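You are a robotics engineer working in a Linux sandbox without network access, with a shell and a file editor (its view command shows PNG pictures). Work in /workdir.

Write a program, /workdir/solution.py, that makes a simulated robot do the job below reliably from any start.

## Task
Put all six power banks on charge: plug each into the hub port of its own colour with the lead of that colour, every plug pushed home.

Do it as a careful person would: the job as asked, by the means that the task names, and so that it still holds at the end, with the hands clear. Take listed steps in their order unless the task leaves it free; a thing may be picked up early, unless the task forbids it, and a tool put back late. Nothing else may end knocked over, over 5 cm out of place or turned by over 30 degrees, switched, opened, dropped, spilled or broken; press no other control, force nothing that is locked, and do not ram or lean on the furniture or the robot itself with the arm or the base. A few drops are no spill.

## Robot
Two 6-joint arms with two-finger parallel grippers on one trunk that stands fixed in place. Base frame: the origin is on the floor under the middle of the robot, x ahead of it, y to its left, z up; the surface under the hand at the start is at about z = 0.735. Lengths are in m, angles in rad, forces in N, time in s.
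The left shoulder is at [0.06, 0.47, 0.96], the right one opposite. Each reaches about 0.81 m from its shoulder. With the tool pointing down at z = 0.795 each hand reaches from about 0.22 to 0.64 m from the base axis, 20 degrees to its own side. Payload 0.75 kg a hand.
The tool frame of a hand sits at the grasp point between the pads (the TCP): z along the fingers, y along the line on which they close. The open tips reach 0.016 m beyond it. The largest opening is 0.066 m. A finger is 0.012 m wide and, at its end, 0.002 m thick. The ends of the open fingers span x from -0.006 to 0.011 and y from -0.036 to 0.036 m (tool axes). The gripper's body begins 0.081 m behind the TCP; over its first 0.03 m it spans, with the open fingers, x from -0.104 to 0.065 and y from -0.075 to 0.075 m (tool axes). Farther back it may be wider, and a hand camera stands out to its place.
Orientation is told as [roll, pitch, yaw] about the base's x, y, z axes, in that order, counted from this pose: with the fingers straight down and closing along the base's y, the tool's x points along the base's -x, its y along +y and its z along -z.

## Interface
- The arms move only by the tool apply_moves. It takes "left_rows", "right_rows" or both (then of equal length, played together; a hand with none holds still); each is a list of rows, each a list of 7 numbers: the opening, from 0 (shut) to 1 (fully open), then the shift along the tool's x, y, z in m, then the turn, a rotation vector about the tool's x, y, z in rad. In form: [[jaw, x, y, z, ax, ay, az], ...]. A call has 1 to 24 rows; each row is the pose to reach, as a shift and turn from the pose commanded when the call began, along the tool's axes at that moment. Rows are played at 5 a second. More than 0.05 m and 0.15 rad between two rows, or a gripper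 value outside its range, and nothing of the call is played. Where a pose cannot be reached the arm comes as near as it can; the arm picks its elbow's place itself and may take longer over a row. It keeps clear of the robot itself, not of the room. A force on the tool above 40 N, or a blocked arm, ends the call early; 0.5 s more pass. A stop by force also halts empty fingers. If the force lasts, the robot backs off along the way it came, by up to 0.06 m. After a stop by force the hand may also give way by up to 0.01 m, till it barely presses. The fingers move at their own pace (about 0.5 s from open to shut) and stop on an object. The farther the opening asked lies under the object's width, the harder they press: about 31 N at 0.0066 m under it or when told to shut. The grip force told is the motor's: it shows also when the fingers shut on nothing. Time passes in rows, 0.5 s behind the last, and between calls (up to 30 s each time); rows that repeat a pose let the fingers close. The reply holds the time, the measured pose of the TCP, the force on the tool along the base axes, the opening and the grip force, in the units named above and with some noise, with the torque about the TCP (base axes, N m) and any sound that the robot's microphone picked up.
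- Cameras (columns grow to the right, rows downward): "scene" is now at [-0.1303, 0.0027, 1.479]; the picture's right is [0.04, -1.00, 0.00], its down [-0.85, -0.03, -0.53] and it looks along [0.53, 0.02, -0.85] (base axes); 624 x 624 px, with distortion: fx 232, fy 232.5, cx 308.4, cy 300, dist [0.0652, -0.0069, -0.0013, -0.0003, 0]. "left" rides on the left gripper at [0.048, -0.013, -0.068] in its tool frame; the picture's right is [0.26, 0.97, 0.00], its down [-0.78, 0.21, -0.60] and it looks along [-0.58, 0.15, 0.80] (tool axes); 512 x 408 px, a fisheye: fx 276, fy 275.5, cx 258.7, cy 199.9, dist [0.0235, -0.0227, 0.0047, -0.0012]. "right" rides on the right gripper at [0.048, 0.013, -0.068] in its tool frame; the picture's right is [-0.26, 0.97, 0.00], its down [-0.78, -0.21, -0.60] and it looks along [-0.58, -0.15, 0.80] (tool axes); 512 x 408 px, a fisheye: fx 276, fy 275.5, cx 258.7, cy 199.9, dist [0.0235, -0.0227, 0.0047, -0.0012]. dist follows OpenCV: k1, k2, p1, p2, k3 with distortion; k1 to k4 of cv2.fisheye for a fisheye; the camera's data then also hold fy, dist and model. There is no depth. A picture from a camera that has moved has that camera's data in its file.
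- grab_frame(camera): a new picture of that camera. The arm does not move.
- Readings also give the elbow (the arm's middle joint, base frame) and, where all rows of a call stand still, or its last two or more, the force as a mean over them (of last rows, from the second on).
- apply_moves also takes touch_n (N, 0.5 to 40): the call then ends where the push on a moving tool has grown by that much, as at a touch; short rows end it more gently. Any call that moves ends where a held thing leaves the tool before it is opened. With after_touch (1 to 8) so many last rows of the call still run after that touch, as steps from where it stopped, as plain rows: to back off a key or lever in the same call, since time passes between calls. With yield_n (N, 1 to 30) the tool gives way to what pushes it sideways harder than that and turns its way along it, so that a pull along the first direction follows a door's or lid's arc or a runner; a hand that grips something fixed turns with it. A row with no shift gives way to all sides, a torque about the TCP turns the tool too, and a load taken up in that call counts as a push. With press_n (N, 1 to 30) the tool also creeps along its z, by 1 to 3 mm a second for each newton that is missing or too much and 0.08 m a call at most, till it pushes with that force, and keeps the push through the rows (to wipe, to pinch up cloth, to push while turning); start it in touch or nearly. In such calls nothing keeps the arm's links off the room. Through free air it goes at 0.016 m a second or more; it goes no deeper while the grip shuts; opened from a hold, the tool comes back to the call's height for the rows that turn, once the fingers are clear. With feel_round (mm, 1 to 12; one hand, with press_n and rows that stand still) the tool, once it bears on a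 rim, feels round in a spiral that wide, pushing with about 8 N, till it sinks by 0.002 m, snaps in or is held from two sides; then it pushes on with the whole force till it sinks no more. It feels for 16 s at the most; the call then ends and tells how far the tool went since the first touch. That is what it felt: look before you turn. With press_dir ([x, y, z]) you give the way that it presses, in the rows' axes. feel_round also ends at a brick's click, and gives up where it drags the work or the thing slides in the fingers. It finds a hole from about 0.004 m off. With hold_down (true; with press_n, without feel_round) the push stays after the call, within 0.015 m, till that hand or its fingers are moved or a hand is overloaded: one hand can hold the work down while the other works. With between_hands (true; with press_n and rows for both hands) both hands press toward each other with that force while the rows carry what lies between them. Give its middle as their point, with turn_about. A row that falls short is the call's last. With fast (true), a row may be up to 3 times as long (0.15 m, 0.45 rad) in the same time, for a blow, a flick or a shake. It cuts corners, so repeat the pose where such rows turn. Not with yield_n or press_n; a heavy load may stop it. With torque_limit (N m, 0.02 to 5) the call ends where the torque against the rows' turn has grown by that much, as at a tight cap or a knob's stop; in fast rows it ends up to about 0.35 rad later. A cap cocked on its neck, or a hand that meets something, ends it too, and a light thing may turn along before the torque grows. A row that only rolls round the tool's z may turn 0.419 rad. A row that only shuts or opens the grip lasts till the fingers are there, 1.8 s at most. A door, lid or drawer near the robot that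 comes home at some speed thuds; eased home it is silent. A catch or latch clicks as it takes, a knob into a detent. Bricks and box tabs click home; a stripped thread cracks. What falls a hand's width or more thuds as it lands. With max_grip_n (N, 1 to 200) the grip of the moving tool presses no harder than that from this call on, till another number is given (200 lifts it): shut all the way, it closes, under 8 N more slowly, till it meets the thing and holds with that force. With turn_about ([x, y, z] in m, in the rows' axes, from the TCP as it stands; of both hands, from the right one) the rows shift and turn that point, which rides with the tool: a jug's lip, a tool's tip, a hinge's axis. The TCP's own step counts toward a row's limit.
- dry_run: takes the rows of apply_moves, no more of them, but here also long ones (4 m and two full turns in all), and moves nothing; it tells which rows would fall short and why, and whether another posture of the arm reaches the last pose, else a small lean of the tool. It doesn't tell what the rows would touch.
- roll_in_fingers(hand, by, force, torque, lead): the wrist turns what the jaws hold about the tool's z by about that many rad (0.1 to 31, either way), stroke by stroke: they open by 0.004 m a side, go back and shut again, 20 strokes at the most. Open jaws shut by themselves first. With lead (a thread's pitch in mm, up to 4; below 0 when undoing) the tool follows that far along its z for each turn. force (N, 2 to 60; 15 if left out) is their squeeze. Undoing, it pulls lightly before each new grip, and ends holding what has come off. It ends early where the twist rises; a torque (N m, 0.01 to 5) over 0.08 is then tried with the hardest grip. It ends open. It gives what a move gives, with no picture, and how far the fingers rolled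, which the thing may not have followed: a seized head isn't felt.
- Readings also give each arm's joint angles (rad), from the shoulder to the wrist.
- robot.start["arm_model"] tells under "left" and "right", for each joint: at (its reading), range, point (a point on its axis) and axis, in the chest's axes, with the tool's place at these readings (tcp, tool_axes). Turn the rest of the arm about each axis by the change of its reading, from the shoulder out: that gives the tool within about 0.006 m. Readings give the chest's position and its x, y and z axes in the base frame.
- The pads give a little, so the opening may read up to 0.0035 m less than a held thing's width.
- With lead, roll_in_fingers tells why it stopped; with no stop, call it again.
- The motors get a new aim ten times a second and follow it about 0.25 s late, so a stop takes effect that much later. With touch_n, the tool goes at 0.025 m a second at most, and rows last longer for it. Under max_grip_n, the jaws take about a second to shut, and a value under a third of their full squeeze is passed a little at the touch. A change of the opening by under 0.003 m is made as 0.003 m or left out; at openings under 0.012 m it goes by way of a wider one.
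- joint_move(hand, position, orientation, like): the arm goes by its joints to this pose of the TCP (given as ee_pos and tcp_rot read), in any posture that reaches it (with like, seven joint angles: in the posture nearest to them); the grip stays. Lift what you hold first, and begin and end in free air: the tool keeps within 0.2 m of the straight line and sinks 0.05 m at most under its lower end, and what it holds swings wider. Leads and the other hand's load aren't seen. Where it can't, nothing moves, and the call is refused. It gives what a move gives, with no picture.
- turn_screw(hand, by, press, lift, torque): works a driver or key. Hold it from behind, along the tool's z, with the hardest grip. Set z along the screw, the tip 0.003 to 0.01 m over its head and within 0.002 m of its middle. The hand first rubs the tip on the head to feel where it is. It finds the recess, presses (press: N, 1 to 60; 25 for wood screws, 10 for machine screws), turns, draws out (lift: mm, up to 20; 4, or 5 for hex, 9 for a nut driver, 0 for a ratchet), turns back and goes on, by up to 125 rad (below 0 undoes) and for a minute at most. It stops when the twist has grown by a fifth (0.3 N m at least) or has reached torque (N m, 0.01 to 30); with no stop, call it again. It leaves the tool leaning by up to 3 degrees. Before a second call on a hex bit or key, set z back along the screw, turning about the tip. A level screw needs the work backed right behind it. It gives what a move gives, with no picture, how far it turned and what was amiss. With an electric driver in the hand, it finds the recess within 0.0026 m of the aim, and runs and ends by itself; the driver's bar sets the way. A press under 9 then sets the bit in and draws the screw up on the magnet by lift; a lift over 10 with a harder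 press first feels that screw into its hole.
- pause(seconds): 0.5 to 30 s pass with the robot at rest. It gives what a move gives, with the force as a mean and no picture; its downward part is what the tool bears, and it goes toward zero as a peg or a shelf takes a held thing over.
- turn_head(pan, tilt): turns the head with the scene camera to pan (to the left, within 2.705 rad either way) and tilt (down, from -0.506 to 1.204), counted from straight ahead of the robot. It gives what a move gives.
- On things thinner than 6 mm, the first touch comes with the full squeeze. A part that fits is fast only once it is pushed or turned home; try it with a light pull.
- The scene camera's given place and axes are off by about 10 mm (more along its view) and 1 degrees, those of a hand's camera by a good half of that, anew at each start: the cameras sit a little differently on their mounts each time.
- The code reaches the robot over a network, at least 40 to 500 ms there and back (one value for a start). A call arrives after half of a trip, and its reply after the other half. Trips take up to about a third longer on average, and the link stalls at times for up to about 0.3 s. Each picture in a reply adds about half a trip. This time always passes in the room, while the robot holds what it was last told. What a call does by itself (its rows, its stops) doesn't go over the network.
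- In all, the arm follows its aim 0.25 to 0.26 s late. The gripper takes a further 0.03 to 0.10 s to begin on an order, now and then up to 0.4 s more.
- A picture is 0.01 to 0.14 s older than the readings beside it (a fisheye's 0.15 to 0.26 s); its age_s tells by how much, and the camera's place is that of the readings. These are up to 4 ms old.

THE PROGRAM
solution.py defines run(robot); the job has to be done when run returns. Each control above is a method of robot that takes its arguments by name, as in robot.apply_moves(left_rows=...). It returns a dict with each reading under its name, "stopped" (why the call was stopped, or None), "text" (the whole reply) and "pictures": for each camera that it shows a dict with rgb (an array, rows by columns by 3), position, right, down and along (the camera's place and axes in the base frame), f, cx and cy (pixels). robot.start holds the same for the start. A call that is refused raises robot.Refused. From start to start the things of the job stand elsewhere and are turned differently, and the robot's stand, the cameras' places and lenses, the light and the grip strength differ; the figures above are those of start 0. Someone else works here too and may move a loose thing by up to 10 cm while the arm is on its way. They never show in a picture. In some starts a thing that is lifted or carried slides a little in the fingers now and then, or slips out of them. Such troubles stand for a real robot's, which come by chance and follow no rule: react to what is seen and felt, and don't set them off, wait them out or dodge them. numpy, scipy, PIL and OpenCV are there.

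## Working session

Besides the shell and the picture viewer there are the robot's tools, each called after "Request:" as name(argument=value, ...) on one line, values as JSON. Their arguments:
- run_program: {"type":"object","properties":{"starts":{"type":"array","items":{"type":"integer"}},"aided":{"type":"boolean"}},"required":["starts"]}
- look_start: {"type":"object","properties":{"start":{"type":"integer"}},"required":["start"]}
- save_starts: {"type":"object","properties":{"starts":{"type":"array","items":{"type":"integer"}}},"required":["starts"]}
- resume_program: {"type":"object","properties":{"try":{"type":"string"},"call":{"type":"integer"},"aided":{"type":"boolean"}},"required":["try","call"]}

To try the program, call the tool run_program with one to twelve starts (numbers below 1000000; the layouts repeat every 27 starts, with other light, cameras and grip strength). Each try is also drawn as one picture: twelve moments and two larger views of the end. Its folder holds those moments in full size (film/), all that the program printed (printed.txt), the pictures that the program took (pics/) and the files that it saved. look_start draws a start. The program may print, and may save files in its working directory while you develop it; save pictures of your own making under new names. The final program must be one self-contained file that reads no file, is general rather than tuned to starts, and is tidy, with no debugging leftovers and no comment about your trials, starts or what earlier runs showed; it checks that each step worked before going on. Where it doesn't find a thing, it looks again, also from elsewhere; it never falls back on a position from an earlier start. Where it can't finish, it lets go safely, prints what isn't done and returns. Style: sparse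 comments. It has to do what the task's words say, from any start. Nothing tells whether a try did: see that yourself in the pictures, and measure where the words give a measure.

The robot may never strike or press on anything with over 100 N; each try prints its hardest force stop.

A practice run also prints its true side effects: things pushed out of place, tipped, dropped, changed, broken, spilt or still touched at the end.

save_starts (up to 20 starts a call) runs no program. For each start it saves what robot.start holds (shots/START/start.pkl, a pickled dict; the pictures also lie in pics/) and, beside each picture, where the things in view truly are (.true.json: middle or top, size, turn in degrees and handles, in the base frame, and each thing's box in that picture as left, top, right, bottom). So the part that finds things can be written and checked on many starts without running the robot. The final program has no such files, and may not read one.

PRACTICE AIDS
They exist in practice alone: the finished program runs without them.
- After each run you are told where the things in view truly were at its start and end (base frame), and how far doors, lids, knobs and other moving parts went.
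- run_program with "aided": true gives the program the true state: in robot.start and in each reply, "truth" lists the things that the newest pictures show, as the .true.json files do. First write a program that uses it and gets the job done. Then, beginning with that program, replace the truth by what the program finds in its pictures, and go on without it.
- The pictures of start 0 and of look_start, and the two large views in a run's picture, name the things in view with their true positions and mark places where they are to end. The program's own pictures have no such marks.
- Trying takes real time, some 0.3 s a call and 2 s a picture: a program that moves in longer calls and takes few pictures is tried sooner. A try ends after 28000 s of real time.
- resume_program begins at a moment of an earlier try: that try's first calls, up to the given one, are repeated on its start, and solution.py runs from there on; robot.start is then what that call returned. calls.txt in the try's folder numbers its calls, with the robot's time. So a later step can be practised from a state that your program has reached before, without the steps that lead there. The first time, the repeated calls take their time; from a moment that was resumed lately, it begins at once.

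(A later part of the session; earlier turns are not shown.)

```bash
cd /workdir; cat src/a_base.py src/d_arm.py src/e_room.py src/h_run.py
```

```text
"""Puts six power banks on charge: each lead's wide plug into the hub, its narrow plug into the bank."""
from collections import Counter, namedtuple
from contextlib import contextmanager
from itertools import product

import cv2
import numpy as np
from scipy.ndimage import gaussian_filter1d, map_coordinates
from scipy.spatial import KDTree
from scipy.spatial.transform import Rotation

MM = 0.001
DEG = np.pi / 180
TABLE = 0.735
COLOURS = ("red", "yellow", "green", "blue", "pink", "white")
WHITE = 5
DOWN = np.diag([-1.0, 1.0, -1.0])
EX, EY, EZ = np.eye(3)


# ---------------------------------------------------------------- geometry

def pose(p=(0, 0, 0), R=None):
    T = np.eye(4)
    T[:3, 3] = p
    if R is not None:
        T[:3, :3] = R
    return T


def rot(v):
    return cv2.Rodrigues(np.array(v, float))[0]


def rotvec(R):
    return Rotation.from_matrix(R[:3, :3]).as_rotvec()


def inv(T):
    return pose(-T[:3, :3].T @ T[:3, 3], T[:3, :3].T)


def put(T, X):
    return np.asarray(X, float) @ T[:3, :3].T + T[:3, 3]


def twist(x):
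    return pose(x[:3], rot(x[3:6]))


def untwist(T):
    return np.r_[T[:3, 3], rotvec(T)]


def flat(x, y, z, yaw):
    return pose((x, y, z), rot((0, 0, yaw)))


def moved(T, by):
    return pose(T[:3, 3] + by, T[:3, :3])


def heading(T):
    return np.arctan2(T[1, 0], T[0, 0])


def corners(lo, hi):
    return np.array([(x, y, z) for x in (lo[0], hi[0]) for y in (lo[1], hi[1]) for z in (lo[2], hi[2])])


def wrap(a):
    return (a + np.pi) % (2 * np.pi) - np.pi


def norm(v):
    return float(np.linalg.norm(v))


def ramp(v, lo, hi):
    return np.clip((v - lo) / (hi - lo), 0, 1)


# ---------------------------------------------------------------- pictures

class Picture:
    def __init__(self, data):
        self.rgb = np.asarray(data["rgb"]).astype(np.float32)
        self.h, self.w = self.rgb.shape[:2]
        self.f = np.array([data["f"], data.get("fy", data["f"])])
        self.c = np.array([data["cx"], data["cy"]])
        self.k = np.r_[np.asarray(data.get("dist", ()), float), np.zeros(5)][:5]
        self.fisheye = data.get("model") == "fisheye"
        u, _, v = np.linalg.svd(np.array([data["right"], data["down"], data["along"]], float).T)
        self.told = pose(data["position"], u @ v)
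        self.cam = self.told
        self.hidden = np.zeros((self.h, self.w), bool)
        self._maps = None

    def project(self, X):
        """Pixels of points given in the camera's axes."""
        k = self.k
        if self.fisheye:
            r = np.hypot(X[..., 0], X[..., 1]) + 1e-12
            t = np.arctan2(r, X[..., 2])
            s = np.minimum(t * t, 2.0)
            xy = X[..., :2] * (t * (1 + s * (k[0] + s * (k[1] + s * (k[2] + s * k[3])))) / r)[..., None]
        else:
            z = np.maximum(X[..., 2], 1e-3)
            a, b = X[..., 0] / z, X[..., 1] / z
            s = np.minimum(a * a + b * b, 5.0)
            g = 1 + s * (k[0] + s * (k[1] + s * k[4]))
            xy = np.stack([a * g + 2 * k[2] * a * b + k[3] * (s + 2 * a * a),
                           b * g + k[2] * (s + 2 * b * b) + 2 * k[3] * a * b], -1)
        return xy * self.f + self.c

    def rays(self, uv):
        """Directions in the base frame that the pixels of a fisheye look along."""
        xy = (np.asarray(uv, float) - self.c) / self.f
        r = np.linalg.norm(xy, axis=-1, keepdims=True) + 1e-12
        t, k = r, self.k
        for _ in range(5):
            s = t * t
            t = r / (1 + s * (k[0] + s * (k[1] + s * (k[2] + s * k[3]))))
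        return np.concatenate([xy / r * np.sin(t), np.cos(t)], -1) @ self.cam[:3, :3].T

    def pixels(self, X):
        return self.project(put(inv(self.cam), X))

    def inside(self, uv, margin=2):
        ok = (uv > margin).all(-1) & (uv[..., 0] < self.w - 1 - margin) & (uv[..., 1] < self.h - 1 - margin)
        if self.fisheye:
            ok &= np.linalg.norm(uv - self.c, axis=-1) < 0.555 * self.w - margin
        return ok

    def lookup(self, image, uv):
        u = np.clip(np.rint(uv[..., 0]).astype(int), 0, self.w - 1)
        v = np.clip(np.rint(uv[..., 1]).astype(int), 0, self.h - 1)
        return image[..., v, u]

    def outline(self, corners, grow=0):
        """The pixels that a convex body covers."""
        t = np.linspace(0, 1, 9)[:, None, None, None]
        P = put(inv(self.cam), (corners[:, None] * t + corners[None] * (1 - t)).reshape(-1, 3))
        mask = np.zeros((self.h, self.w), np.uint8)
        P = P[P[:, 2] > 0.002]
        if len(P):
            cv2.fillConvexPoly(mask, cv2.convexHull(np.rint(8 * self.project(P)).astype(np.int32)), 1, shift=3)
        return cv2.dilate(mask, cv2.getStructuringElement(cv2.MORPH_ELLIPSE, (2 * grow + 1,) * 2)) > 0

    def sees(self, uv, margin=2):
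        return self.inside(uv, margin) & ~self.lookup(self.hidden, uv)

    @property
    def maps(self):
        """How much each pixel looks like each colour, judged against the table's wood."""
        if self._maps is None:
            rgb = cv2.GaussianBlur(self.rgb, (0, 0), 0.7)
            log = np.log(rgb + 8)
            a, b = log[..., 0] - log[..., 1], log[..., 2] - log[..., 1]
            wood = (a > 0.02) & (a < 0.3) & (b < -0.08) & (b > -0.4) & (rgb[..., 1] > 110)
            if wood.sum() > 200:
                wood &= rgb[..., 1] >= np.percentile(rgb[..., 1][wood], 40)
                a0, b0, blue = np.median(a[wood]), np.median(b[wood]), np.median(rgb[..., 2][wood])
            else:
                a0, b0, blue = 0.14, -0.21, 150.0
            a, b = a - a0, b - b0
            hue, strength = np.degrees(np.arctan2(b, a)), np.hypot(a, b)
            lit = ramp(rgb.max(-1), 35, 55)
            maps = [ramp(abs((hue - mid + 180) % 360 - 180), half + 8, half) * ramp(strength, lo, 1.6 * lo) * lit
                    for mid, half, lo in ((3, 14, 0.3), (-90, 20, 0.28), (-155, 20, 0.25), (123, 17, 0.36), (48, 18, 0.2))]
            table = ((abs(a) < 0.1) & (b < 0.06) & (b > -0.15) & (rgb[..., 2] > 0.3 * blue)).astype(np.float32)
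            shade = (cv2.blur(table * rgb[..., 2], (41, 41)) + 0.1 * blue) / (cv2.blur(table, (41, 41)) + 0.1)
            fringe = cv2.dilate(maps[COLOURS.index("blue")], np.ones((5, 5)))
            maps.append(ramp(b, 0.09, 0.15) * ramp(strength, 0.5, 0.4) * ramp(a, 0.08, 0.02)
                        * ramp(rgb[..., 2] / np.minimum(shade, blue), 0.62, 0.87) * (1 - fringe))
            self._maps = np.array(maps, np.float32)
        return self._maps

    def from_above(self, image, xs, ys, z):
        """The image as it falls on a level plane; rows follow x and columns y."""
        X, Y = np.meshgrid(xs, ys, indexing="ij")
        uv = self.pixels(np.stack([X, Y, np.full_like(X, z)], -1)).astype(np.float32)
        return cv2.remap(image, uv[..., 0], uv[..., 1], cv2.INTER_LINEAR), self.sees(uv)


# ---------------------------------------------------------------- the arms

JOINTS = [0, 1, 3, 4, 5, 6]
FULL = 0.066
STIFFNESS = np.array([72, 240, 225, 58, 124, 10.0])


def between(A, B, t):
    return pose(A[:3, 3] + t * (B[:3, 3] - A[:3, 3]), A[:3, :3] @ rot(t * rotvec(A[:3, :3].T @ B[:3, :3])))


def steps(A, B, shift, turn):
    d = untwist(inv(A) @ B)
    n = int(max(1, np.ceil(norm(d[:3]) / shift), np.ceil(norm(d[3:]) / turn)))
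    return [between(A, B, (k + 1) / n) for k in range(n)]


def gap(A, B):
    """The shift and the turn from one pose to another, along the base's axes."""
    return np.r_[B[:3, 3] - A[:3, 3], rotvec(B[:3, :3] @ A[:3, :3].T)]


def upright(p, yaw=0.0, tilt=0.0):
    """A tool pose with the fingers pointing down, leaning forward by `tilt`."""
    return pose(p, rot((0, 0, yaw)) @ rot((0, -tilt, 0)) @ DOWN)


def trace(poses, shift, turn):
    return [T for A, B in zip(poses, poses[1:]) for T in steps(A, B, shift, turn)]


class Snag(Exception):
    """A step did not work."""


class Arm:
    """One arm.  Poses given to it are true ones; `skew` and `shift` tell how its readings differ from them."""

    def __init__(self, robot, hand):
        self.robot, self.hand, self.side = robot, hand, 1 if hand == "left" else -1
        start = robot.start
        model = start["arm_model"][hand]
        chest = pose(start["chest position"], np.array(start["chest axes"]).T)
        self.zero, self.range = np.array(model["at"])[JOINTS], np.array(model["range"])[JOINTS]
        self.points = put(chest, np.array(model["point"])[JOINTS])
        self.axes = np.array(model["axis"])[JOINTS] @ chest[:3, :3].T
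        self.axes /= np.linalg.norm(self.axes, axis=1, keepdims=True)
        self.rest = chest @ pose(model["tcp"], Rotation.from_matrix(np.array(model["tool_axes"]).T).as_matrix())
        self.skew, self.shift, self.mount, self.jaw = np.eye(3), np.zeros(3), None, 1.0
        # By how much each joint trails its command when it last went down (row 0) or up (row 1).
        self.lags = np.array([[3, 26, 9, 0, 0, 0], [-4, 4, 0, 0, 0, 0]]) * 1e-3
        self.snaps, self.other = 0, None
        self.note(start)
        self.aim, self.lag, self.adrift = self.read, np.zeros(6), False

    def reading(self, reply):
        return pose(reply[self.hand + "_ee_pos"], Rotation.from_euler("xyz", reply[self.hand + "_tcp_rot"]).as_matrix() @ DOWN)

    def note(self, reply):
        of = lambda name: reply[self.hand + "_" + name]
        self.read, self.width, self.grip = self.reading(reply), of("width"), of("grasp_force")
        self.snaps += "snap" in reply.get("text", "")
        self.force = np.array(reply.get(self.hand + "_mean force", of("ft_force")))
        q = np.array(of("joint angles"))[JOINTS]
        T, J = self.forward(q)
        weight = np.repeat([100.0, 3.0], 3)
        self.q = q + np.linalg.solve(J.T @ (weight[:, None] * J) + np.eye(6), J.T @ (weight * gap(T, self.read)))

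    @property
    def tool(self):
        return pose(self.read[:3, 3] + self.shift, self.skew @ self.read[:3, :3])

    def as_read(self, T):
        return pose(T[:3, 3] - self.shift, self.skew.T @ T[:3, :3])

    def forward(self, q):
        """The tool's pose at these joint angles, and its Jacobian."""
        T, axes, points = np.eye(4), [], []
        for angle, point, axis in zip(q - self.zero, self.points, self.axes):
            axes.append(T[:3, :3] @ axis)
            points.append(put(T, point))
            R = rot(axis * angle)
            T = T @ pose(point - R @ point, R)
        T = T @ self.rest
        return T, np.vstack([np.cross(axes, T[:3, 3] - np.array(points)).T, np.array(axes).T])

    def solve(self, goal, q):
        """Joint angles near q for a pose as read, and whether they reach it."""
        for _ in range(25):
            T, J = self.forward(q)
            miss = gap(T, goal)
            if norm(miss) < 2e-5:
                break
            step = np.linalg.solve(J.T @ J + 1e-5 * np.eye(6), J.T @ miss)
            q = np.clip(q + step / max(1, norm(step) / 0.4), *self.range.T)
        return q, norm(miss) < 1e-3

    def strain(self, poses):
        """How near each pose takes the arm to its limits: 0 at ease, 1 at a limit or where the wrist would flip."""
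        T = np.array(poses)
        R, shoulder, elbow, wrist = self.skew.T @ T[:, :3, :3], *self.points[[1, 2, 4]]
        w = T[:, :3, 3] - self.shift - norm(self.rest[:3, 3] - wrist) * R[:, :, 2] - shoulder
        a, b, d = norm(elbow - shoulder), norm(wrist - elbow), np.linalg.norm(w, axis=1)
        rise = np.arcsin(w[:, 2] / d)
        upper = rise + np.arccos(np.clip((a * a + d * d - b * b) / (2 * a * d), -1, 1))
        fore = rise - np.arccos(np.clip((b * b + d * d - a * a) / (2 * b * d), -1, 1))
        F = Rotation.from_euler("ZY", np.c_[np.arctan2(w[:, 1], w[:, 0]), -fore]).as_matrix()
        M = F.transpose(0, 2, 1) @ R[:, :, ::-1] * (1, 1, -1)
        twisted, bent, rolled = np.arctan2(M[:, 1, 0], -M[:, 2, 0]), np.arccos(np.clip(M[:, 0, 0], -1, 1)), np.arctan2(M[:, 0, 1], M[:, 0, 2])
        limits = ((d, a + b - 0.07, a + b - 0.006), (d, 0.2, 0.12), (upper, 0.3, 0.17), (bent, 0.5, 0.15), (bent, 1.9, 2.15),
                  (abs(twisted), 1.3, 2.5), (abs(rolled), 2.6, 2.97))
        return np.max([np.maximum((value - easy) / (end - easy), 0) for value, easy, end in limits], 0)

    def rows(self, aims, jaw):
        return [[float(jaw), *map(float, untwist(inv(self.aim) @ T))] for T in aims]

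    def play(self, aims, jaw=None, **how):
        """Plays commanded poses."""
        self.jaw = self.jaw if jaw is None else min(1.0, jaw / FULL)
        aims = trace([self.aim] + aims, 0.048, 0.145)
        for k in range(0, len(aims), 24):
            part = aims[k:k + 24]
            self.reply = self.robot.apply_moves(**{self.hand + "_rows": self.rows(part, self.jaw)}, **how)
            self.note(self.reply)
            if self.reply["stopped"]:
                self.other.note(self.reply)
                self.other.halt()
            if self.reply["stopped"] or "out of reach" in self.reply["text"]:
                self.halt()
                log('   SHORT', txt(self))  #D
                raise Snag(f"the {self.hand} hand was stopped")
            self.aim = part[-1]
            self.lag = self.q - self.solve(self.aim, self.q)[0]

    def halt(self):
        """After a stop the robot's own aim is only roughly known, till the next move by the joints."""
        self.aim, self.lag, self.adrift = self.read, np.zeros(6), True

    def move(self, *goals, jaw=None, step=0.03, rest=1, **how):
        """Goes through the poses in straight lines, each joint's command leading by what its friction takes."""
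        path = trace([self.read] + [self.as_read(G) for G in goals], step, 3.5 * step)
        q, q0, lag, way, aims = self.q, self.q, self.lag, np.full(6, -1), []
        anchor = q
        for T in path:
            q = self.solve(T, q)[0]
            going = abs(q - anchor) > 6e-4
            way, anchor = np.where(going, q > anchor, way), np.where(going, q, anchor)
            lag = np.where(way < 0, lag, self.lags[way, range(6)])
            aims.append(self.forward(q - lag)[0])
        self.play(aims + aims[-1:] * rest, jaw, **how)
        for j in np.flatnonzero(way[:3] >= 0):
            change = 0.7 * np.clip(self.lag[j] - lag[j], -0.02, 0.02)
            self.lags[way[j], j] += change
            self.lags[1 - way[j], j] += change * ramp(norm(q - q0), 0.03, 0.3) * 0.5
        self.lags[0] = np.maximum(self.lags[0], self.lags[1])

    def settle(self, goal, within, blocked=1.0, **how):
        """Goes to a pose, a second time if need be; a hand that comes to rest on something takes its weight off again."""
        for _ in range(2):
            self.move(goal, **how)
            miss = norm(self.tool[:3, 3] - goal[:3, 3])
            if miss > blocked:
                raise Snag(f"something is in the way of the {self.hand} hand")
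            if self.force[2] > 11:
                return self.move(moved(self.tool, 0.0007 * EZ))
            if miss < within:
                return

    def lean(self, T, force, lag):
        """Commands a pose as read, with the soft joints wound up so that the fingertips push with this force."""
        q = self.solve(T, self.q)[0]
        wound = self.forward(q)[1].T @ np.r_[force, np.cross(T[:3, :3] @ (0.013 * EZ), force)] / STIFFNESS - lag
        aim = self.forward(q + wound / max(1, abs(wound).max() / 0.119))[0]
        self.play(steps(self.aim, aim, 0.004, 1) + [aim] * 2)

    def swing(self, goal):
        """Goes by the joints through free air, into the posture that the arm began in."""
        T = self.as_read(goal)
        angles = Rotation.from_matrix(T[:3, :3] @ DOWN).as_euler("xyz")
        like = np.insert(self.solve(T, self.zero)[0], 2, 0.0)
        self.note(self.robot.joint_move(hand=self.hand, position=T[:3, 3].tolist(), orientation=angles.tolist(), like=like.tolist()))
        self.aim, self.adrift = T, False
        self.lag = self.q - self.solve(T, self.q)[0]

    def open_to(self, width, **how):
        self.play([self.aim] * 2, width, **how)

    def look(self, margin=2):
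        reply = self.robot.grab_frame(camera=self.hand)
        self.snaps += "snap" in reply["text"]
        pic = Picture(reply["pictures"][self.hand])
        if self.mount is not None:
            pic.cam = self.tool @ self.mount
            pic.hidden = finger_shadow(pic, self.mount, self.width, margin)
        return pic


# ---------------------------------------------------------------- room for the hand

HUB = (((0, -0.186, -0.02), (0.161, 0.186, 0.057)), ((0.04, -0.18, 0.05), (0.161, 0.18, 0.092)))
PLATFORM = ((-1, -1, 0.6), (0.183, 1, 0.838))
Room = namedtuple("Room", "station plugs edge")


def lattice(lo, hi, spacing):
    return np.stack(np.meshgrid(*(np.linspace(a, b, int((b - a) / spacing) + 2) for a, b in zip(lo, hi))), -1).reshape(-1, 3)


def hand_points(width):
    """Points on the fingers, and points on the rest of the hand, in the tool's axes."""
    fingers = [finger_corner(width, side, which, z) for side in (1, -1) for which in ("front", "back", "front out", "back out")
               for z in np.linspace(TIP, -0.03, 6)]
    roots = lattice((-0.025, -width / 2 - 0.028, -0.06), (0.024, width / 2 + 0.028, -0.035), 0.02)
    bar = lattice((-0.04, -0.075, -0.15), (0.04, 0.075, -0.081), 0.03)
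    spine = lattice((-0.104, -0.035, -0.17), (0.07, 0.035, -0.081), 0.035)
    camera = lattice((0.035, -0.035, -0.08), (0.07, 0.035, -0.06), 0.025)
    return np.array(fingers), np.vstack([roots, bar, spine, camera])


def box_gap(P, lo, hi):
    return np.linalg.norm(np.maximum(np.maximum(lo - P, P - hi), 0), axis=-1) + np.minimum(np.maximum(lo - P, P - hi).max(-1), 0)


def plug_box(key):
    """The room that a plug in its port takes, down to what lies under it."""
    (x, y, z), (length, width, height) = port(key)[:3, 3], BODY[key[1]]
    return (x - length - BOOT[0] - 0.008, y - width / 2, z - 0.04), (x, y + width / 2, z + height / 2)


def clearance(poses, width, room):
    """For each tool pose, the hand's distance from the hub, its plugs and the platform, and but for the fingers from the table."""
    fingers, rest = (put_all(np.array(poses), P) for P in hand_points(width))
    points = np.concatenate([fingers, rest], 1)
    local = put(inv(room.station), points)
    gaps = [box_gap(local, *box).min(1) for box in HUB + tuple(map(plug_box, room.plugs))]
    return np.min(gaps + [box_gap(points, *PLATFORM).min(1), rest[..., 2].min(1) - TABLE], 0)


def run(robot):
    job = Job(robot)
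    job.work()
    job.finish()
    missing = [name(key) for key in KEYS if key not in job.home]
    print("Not plugged in: " + ", ".join(missing) if missing else "All six power banks are on charge.")
```

```bash
cd /workdir; cat src/c_ucord.py src/c_tplug.py src/c_station.py; cat xlib.py dev.py summ.py build.py res.py
```

```text
# ---------------------------------------------------------------- the cords

CORD = 0.25
CORD_Z = TABLE + 0.002
LINK = 0.005


def boot_end(X, kind):
    return put(X, -(BODY[kind][0] + BOOT[0]) * EX)


def follow_cord(pics, colour, starts, ways, length, edge):
    """The line of a cord, one point a link, from one of the starts on as far as the pictures agree on it; from one picture it is level."""
    rng, gains, solid = np.random.default_rng(1), [], len(pics) > 1
    for pic in pics:
        own = cv2.GaussianBlur(pic.maps[colour], (0, 0), 1.2 + solid)
        broad = cv2.erode(pic.maps[colour], np.ones((15, 15)))
        covered = cv2.dilate(np.delete(pic.maps, colour, 0).max(0), np.ones((3, 3)))
        gains.append(np.maximum(np.minimum(own / 0.8, 1) - 0.5 * cv2.dilate(broad, np.ones((15, 15))), 0.3 * covered))
    ways = np.resize(ways, (480, 3))
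    paths, score = (np.resize(starts, (480, 3)) + rng.normal(size=(480, 3)) * (0.003, 0.003, 0.002 * solid))[:, None], np.zeros(480)
    best = (0.0, paths[0])
    for _ in range(int(length / LINK)):
        parent = np.arange(6000) % len(paths)
        bend = rng.normal(size=(len(parent), 3)) * (0.17, 0.17, 0.1 * solid)
        way = ways[parent] + bend
        way /= np.linalg.norm(way, axis=1, keepdims=True)
        tip = paths[parent, -1] + LINK * way
        tip[:, 2] = np.where(tip[:, 0] > edge - 0.005, np.maximum(tip[:, 2], CORD_Z), tip[:, 2])
        shown = np.array([np.where(pic.sees(uv), pic.lookup(gain, uv), np.nan) for pic, gain in zip(pics, gains) for uv in [pic.pixels(tip)]])
        count, votes = np.isfinite(shown).sum(0), np.sqrt(shown)
        spared = 0.8 * (count > 2)
        mean = (np.nansum(votes, 0) - spared * np.nan_to_num(votes, nan=1).min(0)) / np.maximum(count - spared, 1)
        match = mean ** 4 * (1 - way[:, 2] ** 2)
        lifted = 0.1 * ramp(tip[:, 2] - CORD_Z, 0, 0.01) + ramp(tip[:, 2] - TABLE, 0.09, 0.2)
        value = score[parent] + (match - 0.2) * np.minimum(count / (1 + solid), 1) ** 2 - 0.03 - 1.2 * (bend ** 2).sum(1) - lifted
        order = np.argsort(-value)
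        keep = order[np.sort(np.unique(np.rint(tip[order] / 0.0015), axis=0, return_index=True)[1])[:500]]
        paths, score = np.concatenate([paths[parent[keep]], tip[keep, None]], 1), value[keep]
        ways = (paths[:, -1] - paths[:, -2]) / LINK
        if score[0] > best[0]:
            best = (score[0], paths[0])
    return best[1]


def lead_line(pic, colour, plugs, edge):
    """The line of a cord on the table, from one of the plugs (pose, kind) on, and whether it reaches the other."""
    ends, lines = [np.r_[boot_end(*plug)[:2], CORD_Z] for plug in plugs], []
    for k, (X, _) in enumerate(plugs):
        line = follow_cord([pic], colour, [ends[k]], [-X[:3, 0] * (1, 1, 0)], CORD + 0.05, edge)
        gaps = np.linalg.norm(line[40:] - ends[k - 1], axis=1)
        if len(plugs) == 2 and len(gaps) and gaps.min() < 0.012:
            return line[:41 + gaps.argmin()], True
        lines.append(line[:round(CORD / LINK) + 2])
    return max(lines, key=len), False


def across(line):
    sideways = np.cross(np.gradient(line, axis=0), EZ)
    return sideways / (np.linalg.norm(sideways, axis=1, keepdims=True) + 1e-9)


def lying_on(pic, colour, line, others):
    """The one of the other colours that hides a stretch of the cord, if any."""
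    fine = np.concatenate([np.linspace(a, b, 5, endpoint=False) for a, b in zip(line, line[1:])])
    uv = pic.pixels(fine[:, None] + np.linspace(-0.004, 0.004, 17)[:, None] * across(fine)[:, None])
    shown = pic.lookup(pic.maps, uv).sum(-1) * pic.sees(uv).all(-1)
    usual = np.median(shown[colour])
    hides = {other: ((shown[colour] < 0.45 * usual) & (shown[other] > 0.5 * usual)).sum() for other in others}
    return max((other for other in others if hides[other] > 1), key=hides.get, default=None)


def cord_crowding(pics, line):
    """For each point of a cord, a cost for what else lies where the fingers would go, and for not being seen."""
    beside = line[:, None] + np.r_[-0.014:-0.0055:0.001, 0.006:0.0145:0.001][:, None] * across(line)[:, None]
    busy = np.mean([pic.lookup(pic.maps.max(0), pic.pixels(beside)).mean(1) + 0.1 * ~pic.sees(pic.pixels(line)) for pic in pics], 0)
    return 8 * gaussian_filter1d(busy, 1.5)


# ---------------------------------------------------------------- the plugs
# A plug's frame: in the middle of the face that the blade stands on, x along the blade, z out of a broad side.

WIDE, NARROW = 0, 1
BODY = np.array([(0.028, 0.016, 0.008), (0.024, 0.012, 0.008)])
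BLADE = np.array([(0.0088, 0.0124, 0.0044), (0.0064, 0.0084, 0.0025)])
BOOT = [0.008, 0.0032, 0.00225]
ROUND = 0.0012
PLUG_TINTS = np.r_[TINTS[:WHITE], [[-0.5, 0.1, 1.2]]]


def name(key):
    return f"{('wide', 'narrow')[key[1]]} {COLOURS[key[0]]} plug"


def mate(key):
    return key[0], 1 - key[1]


def port(key):
    colour, kind = key
    return pose((0, PORT_Y[colour], PORT_Z) if kind == WIDE else (BANK_X, BANK_Y[colour], BANK_Z))


def plug_edges(kind, colour, M, lit=False, bare=True):
    eye, E, tint = inv(M)[:3, 3], Edges(), PLUG_TINTS[colour]
    body, blade = BODY[kind], BLADE[kind]
    E.add_box(eye, body * (-1, -0.5, -0.5), body * (0, 0.5, 0.5), ROUND, 0.0015, tint, 1, lit=lit)
    if bare:
        E.add_box(eye, blade * (0, -0.5, -0.5), blade * (1, 0.5, 0.5), 0.0003, 0.0015, (0, 0, 0), 2)
    for side in (1, -1):
        out = side * np.cross(EX, eye) / (norm(eye[1:]) + 1e-9)
        E.add(-(body[0] + 0.001) * EX + BOOT[1] * out, -(body[0] + BOOT[0]) * EX + BOOT[2] * out, 6, out, tint * (not lit), 3)
    E = E.array()
    # Drop points that lie in front of another part of the plug, or behind it.
    ray = E[:, :3] - eye
    line = E[:, None, :3] + (ray / np.linalg.norm(ray, axis=1, keepdims=True))[:, None] * np.linspace(-0.03, 0.03, 61)[:, None]
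    x, y, z = line[..., 0], abs(line[..., 1]), abs(line[..., 2])
    pad = 0.0006
    in_body = ((x < pad) & (x > -body[0] - pad) & (y < body[1] / 2 + pad) & (z < body[2] / 2 + pad)).any(1)
    in_boot = ((x < -body[0]) & (x > -body[0] - 2 * BOOT[0]) & (np.hypot(y, z) < BOOT[1] + pad)).any(1)
    return E[np.where(E[:, 12] == 1, ~in_boot, ~in_body)]


def lying(x, y, yaw, kind, edgewise=False):
    """A plug on the table, flat or on its side, with the middle of its body at x, y."""
    return flat(x, y, TABLE + BODY[kind][2 - edgewise] / 2, yaw) @ twist((BODY[kind][0] / 2, 0, 0, edgewise * np.pi / 2, 0, 0))


def on_side(X):
    return bool(abs(X[2, 1]) > 0.8)


def righted(X):
    """A plug's frame, rolled so that z comes out of the side that lies uppermost."""
    return X @ pose(R=rot(-np.pi / 2 * round(np.arctan2(X[2, 1], X[2, 2]) / np.pi * 2 if on_side(X) else 2 * (X[2, 2] < 0)) * EX))


def girth(X, kind):
    return BODY[kind][1 + on_side(X)]


def plug_probes(kind, colour, M, gap):
    """Points that must show the plug's colour (+1) and points that must not (-1), with weights."""
    E = plug_edges(kind, colour, M)
    rim = E[E[:, 12] != 2]
    core = [(-t * BODY[kind][0], 0, 0) for t in (0.3, 0.5, 0.7)] + [(-BODY[kind][0] - t * BOOT[0], 0, 0) for t in (0.3, 0.6, 0.9, 1.2)]
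    on, off = np.r_[rim[:, :3] - gap * rim[:, 6:9], np.repeat(core, 3, 0)], rim[:, :3] + gap * rim[:, 6:9]
    return np.r_[on, off], np.r_[np.full(len(on), 1 / len(on)), np.full(len(off), -1 / len(off))]


def colour_score(pic, image, P, weights):
    uv = pic.pixels(P)
    shade = cv2.remap(image, uv[..., 0].astype(np.float32), uv[..., 1].astype(np.float32), cv2.INTER_LINEAR)
    return np.where(pic.sees(uv), shade, 0.5 - 0.15 * np.sign(weights)) @ weights


def nudged(pic, key, X):
    """A plug's pose, shifted along the table to where its colour fits it best."""
    P, weights = plug_probes(key[1], key[0], inv(pic.cam) @ X, 0.001)
    grid = np.array([(a, b, 0) for a, b in product(np.linspace(-0.008, 0.008, 17), repeat=2)])
    scores = colour_score(pic, pic.maps[key[0]], put(X, P) + grid[:, None], weights) - 5 * np.linalg.norm(grid, axis=1)
    return moved(X, grid[scores.argmax()])


def thick_spots(pic, colour, centre, radius):
    """Places on the table where the colour lies thicker than a cord."""
    cell = 0.001
    xs, ys = (np.arange(c - radius, c + radius, cell) for c in centre[:2])
    top, seen = pic.from_above(pic.maps[colour], xs, ys, TABLE + 0.005)
    top = top * seen
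    fill = cv2.GaussianBlur(cv2.blur(top, (11, 11)), (0, 0), 3)
    broad = cv2.dilate(cv2.blur(top, (35, 35)), np.ones((25, 25))) > 0.9
    spots = []
    for i, j in sorted(np.argwhere((fill > 0.45) & ~broad & (fill == cv2.dilate(fill, np.ones((15, 15))))), key=lambda p: -fill[p[0], p[1]]):
        spot = np.array([xs[i], ys[j]])
        if all(norm(spot - other) > 0.012 for other in spots):
            spots.append(spot)
    return spots[:5]


def plug_guess(pic, colour, kind, spot):
    """The score and the pose on the table that best explain the colour near a spot."""
    def tried(x, y, yaw, span, edgewise):
        X = lying(x, y, yaw, kind, edgewise)
        P, weights = plug_probes(kind, colour, inv(pic.cam) @ X, 0.0013)
        grid = np.array([(a, b, 0) for a in np.linspace(-span, span, 7) for b in np.linspace(-span, span, 7)])
        scores = colour_score(pic, pic.maps[colour], put(X, P) + grid[:, None], weights) - 0.13 * edgewise
        k = scores.argmax()
        return scores[k], x + grid[k, 0], y + grid[k, 1], yaw, edgewise

    def best(edgewise):
        rough = sorted((tried(*spot, yaw, 0.0048, edgewise) for yaw in np.arange(0, 360, 15) * DEG), reverse=True)
        return max(tried(x, y, yaw + d * DEG, 0.0018, edgewise) for _, x, y, yaw, _ in rough[:3] for d in (-5, 0, 5))

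    level = best(False)
    score, x, y, yaw, edgewise = level if level[0] > 0.85 else max(level, best(True))
    return score, lying(x, y, yaw, kind, edgewise)


def fit_plug(pic, key, X, sigma, starts=(), seated=False):
    """The best fit from each of the starts, and from a little nearer and farther along the line of sight."""
    colour, kind = key
    views = [(pic, pic.cam, lambda M: plug_edges(kind, colour, M, colour == WHITE, not seated))]
    pivot = X if seated else X @ pose(-0.6 * BODY[kind][0] * EX)
    fit = lambda start: Fit(views, X, pivot, np.array(sigma), (5, 3, 2, 1.5), start=start, groups=3, grow=0.25)
    best = max(map(fit, starts or [X]), key=lambda fit: fit.merit)
    ray = best.pose[:3, 3] - pic.cam[:3, 3]
    others = [fit(pose(t * ray) @ best.pose) for t in (-0.04, 0.04)] if best.share < 0.9 else []
    return max([best] + others, key=lambda fit: fit.merit)


def refind_plug(pic, key, X):
    """The fit of a plug on the table near the pose X; its cord may hold it rolled."""
    colour, kind = key
    guesses = [X] + [plug_guess(pic, colour, kind, at)[1] for at in thick_spots(pic, colour, put(X, -0.012 * EX), 0.035)]
    guesses = [lying(*put(G, -BODY[kind][0] / 2 * EX)[:2], heading(G), kind) for G in guesses if abs(wrap(heading(G) - heading(X))) < 0.3]
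    merit = lambda fit: fit.merit
    level = max((fit_plug(pic, key, G, (0.004, 0.004, 0.006, 0.05, 0.07, 0.08), [G @ pose(-t * EX) for t in (0, 0.004, 0.008)]) for G in guesses), key=merit)
    if level.share > 0.85:
        return level
    rolls = [twist((x, 0, 0.003, roll, 0, 0)) for x in (0, -0.004) for roll in (-1.1, -0.7, -0.35, 0.35, 0.7, 1.1, 1.57)]
    rolled = max((fit_plug(pic, key, G, (0.004, 0.004, 0.006, 0.7, 0.12, 0.1), [G @ roll for roll in rolls]) for G in guesses), key=merit)
    return rolled if rolled.merit > level.merit + 6 else level


# ---------------------------------------------------------------- the station
# Its frame: on the table under the middle of the hub's front, x into the hub, y to the left.

PORT_Y = 0.154 - 0.056 * np.arange(6)
PORT_Z = 0.028
BANK_Y = PORT_Y - 0.028
BANK_X, BANK_Z, BANK_TOP = 0.0504, 0.074, 0.0864


def station_from_afar(pic):
    """The station's pose to about a centimetre, from the row of coloured banks and patches."""
    cell = 0.003
    xs, ys = np.arange(0.1, 1.0, cell), np.arange(-0.6, 0.6, cell)
    maps = pic.maps[:WHITE]
    layers = []
    for z, spots in ((BANK_TOP, [(x, y, k) for k in range(WHITE) for x in (0.055, 0.075, 0.1, 0.125, 0.14) for y in BANK_Y[k:k + 1]]),
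                     (PORT_Z, [(0, PORT_Y[k] + d, k) for k in range(WHITE) for d in (-0.011, 0.011)])):
        layers.append(([cv2.GaussianBlur(pic.from_above(m, xs, ys, TABLE + z)[0], (0, 0), 1.2) for m in maps], spots))
    pad, best = 75, (0, None)
    for yaw in np.arange(-40, 40.1, 1.5) * DEG:
        score = np.zeros((WHITE, len(xs) - 2 * pad, len(ys) - 2 * pad), np.float32)
        for images, spots in layers:
            for x, y, k in spots:
                i, j = np.rint(rot((0, 0, yaw))[:2, :2] @ (x, y) / cell).astype(int) + pad
                score[k] += images[k][i:i + score.shape[1], j:j + score.shape[2]] / 7
        total = np.sqrt(score).mean(0)
        i, j = np.unravel_index(total.argmax(), total.shape)
        if total[i, j] > best[0]:
            best = (total[i, j], flat(xs[i + pad], ys[j + pad], TABLE, yaw))
    return best


TINTS = np.array([[1, -0.55, -0.55], [0.4, 0.5, -1.1], [-0.7, 1.1, -0.4], [-0.6, -0.3, 1], [1, -1, 0.2], [0.2, 0.3, 0.5]])


def port_edges():
    E = Edges()
    for k in range(6):
        for centre, half, counts, cut, sign, group, part in (
                ((0, PORT_Y[k], PORT_Z), (0.017, 0.0137), (9, 7), 0.003, 1, 1, 0),
                ((-0.0003, PORT_Y[k], PORT_Z), (0.0073, 0.0034), (5, 2), 0.001, -1, 2 + k, 0),
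                ((BANK_X, BANK_Y[k], BANK_Z), (0.0053, 0.0025), (4, 2), 0.0008, -1, 8 + k, 1 + k)):
            for out, along, a, b, count in ((EZ, EY, half[1], half[0], counts[0]), (EY, EZ, half[0], half[1], counts[1])):
                for side in (1, -1):
                    mid = centre + side * a * out
                    E.add(mid - (b - cut) * along, mid + (b - cut) * along, count, side * out, sign * TINTS[k], group, part)
    return E.array()


PORT_EDGES = port_edges()


def station_edges(M, shifts, filled):
    """The edges of the patches, of the ports that aren't filled, of the banks and of the hub's front corners."""
    eye, banks, hub = inv(M)[:3, 3], Edges(), Edges()
    ray = PORT_EDGES[:, :3] - eye
    ports = PORT_EDGES[(ray[:, 0] > 0.25 * np.linalg.norm(ray, axis=1)) & ~np.isin(PORT_EDGES[:, 12], [2 + 6 * kind + k for k, kind in filled])]
    for k in np.flatnonzero(abs(BANK_Y - eye[1]) < 0.13):
        banks.add_box(eye, (BANK_X, BANK_Y[k] - 0.0115, 0.05), (0.146, BANK_Y[k] + 0.0115, BANK_TOP), 0.0033, 0.007, TINTS[k], 14, 1 + k)
    hub.add_box(eye, (0, -0.185, 0), (0.16, 0.185, 0.05), 0.0025, 0.005, (-0.33, -0.33, -0.33), 15)
    banks, hub = banks.array(), hub.array()
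    E = np.vstack([ports, banks[(banks[:, 2] > 0.081) | (banks[:, 2] > 0.072) & (banks[:, 0] < 0.06)],
                   hub[(hub[:, 0] < 0.035) & (abs(hub[:, 4]) < 0.1) & (hub[:, 2] > 0.003)]])
    E[:, 1] += np.r_[0, shifts][E[:, 13].astype(int)]
    return E


def station_search(pic, S, pivot, sigma):
    """The station's pose in a hand camera's picture, roughly, from its colours."""
    spots, colour, sign = [], [], []
    for k in range(6):
        on = [(0, PORT_Y[k] + y, PORT_Z + z) for y, z in ((-0.012, 0.009), (0.012, 0.009), (-0.012, -0.009), (0.012, -0.009))]
        on += [(BANK_X, BANK_Y[k] + y, BANK_Z + 0.007) for y in (-0.007, 0.007)] + [(x, BANK_Y[k], BANK_TOP) for x in (0.06, 0.138)]
        off = [(0, PORT_Y[k] + y, PORT_Z + z) for y, z in ((-0.023, 0), (0.023, 0), (0, 0.02))]
        off += [(BANK_X - 0.003, BANK_Y[k], BANK_Z - 0.018)]
        spots, colour, sign = spots + on + off, colour + [k] * 12, sign + [1] * 8 + [-0.5] * 4
    spots, colour, sign = np.array(spots), np.array(colour), np.array(sign)
    maps = {k: np.array([cv2.GaussianBlur(m, (0, 0), k) ** (0.5 if k > 3 else 1) for m in pic.maps]) for k in (9, 5, 2)}

    def score(T, k):
        uv = pic.project(put_all(inv(pic.cam) @ T, spots))
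        u, v = np.clip(np.rint(uv[..., 0]).astype(int), 0, pic.w - 1), np.clip(np.rint(uv[..., 1]).astype(int), 0, pic.h - 1)
        value = np.where(pic.sees(uv), maps[k][colour, v, u], 0.3)
        return (value * (sign if k < 9 else sign > 0)).sum(1) / 48

    return search(score, S, pivot, sigma, (9, 9, 5, 5, 5, 2, 2, 2))


import pickle, traceback
np.set_printoptions(suppress=True,linewidth=250,precision=1)
PLAYS=[]; CALLS=[0]; SHOTS=[]; LIMIT=[24]; SCENE=False; JOB=[None]
def log(*a): print(*a)
class Rec:
    def __init__(s,r): s.r=r; s.start=r.start; s.Refused=r.Refused
    def __getattr__(s,name):
        f=getattr(s.r,name)
        def g(**kw):
            CALLS[0]+=1; return f(**kw)
        return g
def show(T): return '%s %s'%(T[:3,3]*1e3,rotvec(T)/DEG)
def shot(a,tag,margin=2):
    p=a.look(margin); j=JOB[0]
    SHOTS.append(dict(tag=tag,n=CALLS[0],hand=a.hand,cam=p.cam,tool=a.tool,read=a.read,mount=a.mount,width=a.width,lens=(p.f,p.c,p.k),S=j.station,home=set(j.home),offered=set(j.offered),told=p.told))
    print('[%d]'%CALLS[0],end='')
    return p
def txt(a): return [l for l in a.reply['text'].split('\n') if not l.startswith(('left_','right_','chest','head','time','left j','right j'))]
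_play=Arm.play
def play(self,aims,jaw=None,**how):
    try: _play(self,aims,jaw,**how)
    finally:
        r=self.reply; h=self.hand
        PLAYS.append(dict(n=CALLS[0],hand=h,aim=self.aim,read=self.read,q=self.q,lag=self.lag,force=self.force,ft=r[h+'_ft_force'],torque=r[h+'_torque'],J=self.forward(self.q)[1],raw=r[h+'_joint angles'],text=txt(self),last=aims[-3:],keys=[k for k in r if 'mean' in k]))
Arm.play=play
def run(robot):
    job=JOB[0]=Job(Rec(robot))
    try: job.work(); job.finish()
    except Exception: traceback.print_exc(file=__import__('sys').stdout)
    finally:
        pickle.dump(SHOTS,open('shots.pkl','wb')); pickle.dump(PLAYS,open('plays.pkl','wb'))
        print(' '*2300); print('RESULT',len(job.home),'home; tries',sum(job.tries.values()),'missing',' '.join(COLOURS[k[0]][0]+'WN'[k[1]] for k in KEYS if k not in job.home))
import glob,pickle,json,sys,os
src=''.join(open(f).read() for f in sorted(glob.glob('/workdir/src/*.py')))
open('/workdir/tmp/all.py','w').write(src)
exec(compile(src,'/workdir/tmp/all.py','exec'))
def loadpic(path):
    d=json.load(open(path.replace('.png','.json'))); d['rgb']=cv2.imread(path)[:,:,::-1].copy(); return Picture(d)
from mont import mont
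np.set_printoptions(suppress=True,linewidth=200,precision=3)
def topic(d):
    p=Picture(dict(rgb=d['rgb'],f=d['lens'][0][0],fy=d['lens'][0][1],cx=d['lens'][1][0],cy=d['lens'][1][1],dist=d['lens'][2],model='fisheye',position=d['cam'][:3,3],right=d['cam'][:3,0],down=d['cam'][:3,1],along=d['cam'][:3,2]))
    if d.get('mount') is not None: p.hidden=finger_shadow(p,d['mount'],d['width'],2)
    return p
def log(*a): print(*a)
def show(T): return '%s %s'%(T[:3,3]*1e3,rotvec(T)/DEG)
def shots(run):
    if isinstance(run,int): run=sorted(glob.glob('/workdir/runs/%03d_*'%run))[0]
    elif not run.startswith('/'): run=sorted(glob.glob('/workdir/runs/'+run+'*'))[0]
    L=pickle.load(open(run+'/shots.pkl','rb')); out={}
    F=sorted([f for f in glob.glob(run+'/pics/*.png') if 'scene' not in f],key=lambda f:int(os.path.basename(f).split('_')[0]))[-len(L):]
    for d,f in zip(L,F):
        assert d['hand'] in os.path.basename(f)
        d['file']=f; out[d['n']]=d
    return out
def getpic(d):
    if 'rgb' not in d: d['rgb']=cv2.imread(d['file'])[:,:,::-1].copy()
    return topic(d)

def sheet(S,ns,out,cols=3,scale=0.8,crop=None,over=None):
    ims=[]
    for n in ns:
        d=S[n]; p=getpic(d); im=d['rgb'].copy()
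        if over: im=over(d,p,im)
        im=np.ascontiguousarray(im[::-1,::-1])
        if crop: im=im[crop[1]:crop[3],crop[0]:crop[2]]
        im=cv2.resize(np.ascontiguousarray(im),None,fx=scale,fy=scale,interpolation=cv2.INTER_CUBIC if scale>1 else cv2.INTER_AREA)
        cv2.putText(im,'%d %s'%(n,d['tag']),(3,14),0,0.5,(0,255,255),1); ims.append(im)
    mont(ims,out,cols,1.0,flip=False)
import sys,re,glob
def summ(f,only=False):
    out=[]; line=''; al=0; pushes=[]; gl=0
    def flush():
        nonlocal line,al,pushes
        if al: line+=' al%d'%al; al=0
        if pushes: line+=' push<%s,%s>%s'%(pushes[-1][0],pushes[-1][1],'*' if any(p[2] for p in pushes) else ''); pushes=[]
    for l in open(f):
        calls=re.findall(r'\[(\d+)\]',l); t=re.sub(r'^(\[\d+\])+','',l).strip()
        if calls: n=calls[-1]
        if t.startswith('PLAN'):
            m=re.match(r'PLAN (\w+) (\w+) plug cost (\S+) (\w+) (\S+) (\w+) (dock|\S)',t); line+='[%s] %s%s c%s %s %s%s%s:'%(n,m[2][0],m[1][0].upper(),m[3],m[4][0],m[5],' T'*(m[6]=='True'),'' if m[7]=='dock' else ' RELAY')
        elif t.startswith(('mid','near','open')): line+=' '+t[0]+(t.split()[1][1:] if t.split()[1][0]=='0' else '1')
        elif re.match(r'al\d',t):
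            if pushes: flush()
            al+=1
        elif t.startswith('push'):
            m=re.match(r'push (\S+) \[ *(\S+)',t); pushes.append((m[1],m[2],'snap' in t))
        elif t.startswith('seat'):
            flush(); m=re.search(r'p (\d+) (\S+) \[ *(\S+)',t); line+=' seat(%s,%s,%s)'%(m[1],m[2],m[3])
        elif t.startswith(('HOME','STEP')):
            flush(); w=t.split(); out.append(line+' '+w[0]+' '+w[2][0]+w[1][0].upper()); line=''
        elif 'ing again' in t or 'Traceback' in t or 'Error' in t or t.startswith('NOTE'):
            flush(); out.append(line+' !! [%s] '%n+t.replace('; trying again','')); line=''
        elif t.startswith(('TUG','AGAIN')): w=t.split(); line+='[%s] %s %s%s %s'%(n,w[0],w[2][0],w[1][0].upper(),' '.join(w[4:6]))
        elif t.startswith('FERRY'): line+='[%s] '%n+re.sub(r'\.\d?| (?= )','',t)
        elif t.startswith('line'): line+=' L'+t.split()[2]+t.split()[3][0]+' '
        elif t.startswith('tug'): line+=' '+' '.join(t.split()[2:6])
        elif t.startswith('CHECKED'): out.append(line+' '+t); line=''
        elif t.startswith('SHORT'): flush(); line+=' '+t[:70]
        elif t.startswith('RESULT'): out.append(t)
        if 'SLID' in t: line+=' SLID'
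    for l in out:
        if not only or not re.search(r'^( L\w+ )*\[\d+\] \w\w c\S+ \w \S+: m\S+ n\S+ o\S+ al\d push<[^>]*>\* seat\([^)]*\) HOME',l): print(l)
if __name__=='__main__':
    only='-q' in sys.argv
    for a in sys.argv[1:]:
        for d in sorted(glob.glob('runs/'+a+('*' if '_' not in a else ''))): print('==',d[5:]); summ(d+'/printed.txt',only)
import glob,sys
src=''.join(open(f).read() for f in sorted(glob.glob('/workdir/src/*.py')))
for f in sys.argv[1:]: src+='\n'+open(f).read()
open('/workdir/solution.py','w').write(src)
# python3 res.py RUN CALL [colours to work on]: builds solution.py for resuming that try at that call
import sys,pickle,subprocess,re
from dev import shots
run,call=sys.argv[1],int(sys.argv[2]); S=shots(run)
n=min(k for k in S if k>call); d=S[n]
st=pickle.load(open('shots/%d/start.pkl'%(int(re.search(r'start(\d+)',run)[1])%27),'rb'))
keep={k:st[k] for k in ('arm_model','chest position','chest axes')}
only=[int(c) for c in sys.argv[3]] if len(sys.argv)>3 else list(range(6))
open('tmp/xres.py','w').write('''
_init=Job.__init__
def init(self,robot):
    robot.start=dict(robot.start)
    print('resume keys',[k for k in ('arm_model','chest position') if k in robot.start])
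    for k,v in %r.items(): robot.start.setdefault(k,v)
    _init(self,robot); self.home=%r; self.offered=%r
    for k in self.home: self.pushes[k]=2
    for c in range(6):
        if c not in %r: self.tries[c]=25; LIMIT[0]+=25
    LIMIT[0]-=len(self.home)+6
    for a in self.arms: self.rise(a)
Job.__init__=init
'''%(keep,d['home'],d['offered'],only))
subprocess.run('python3 build.py xlib.py tmp/xres.py',shell=True); print(d['home'],d['offered'])
```

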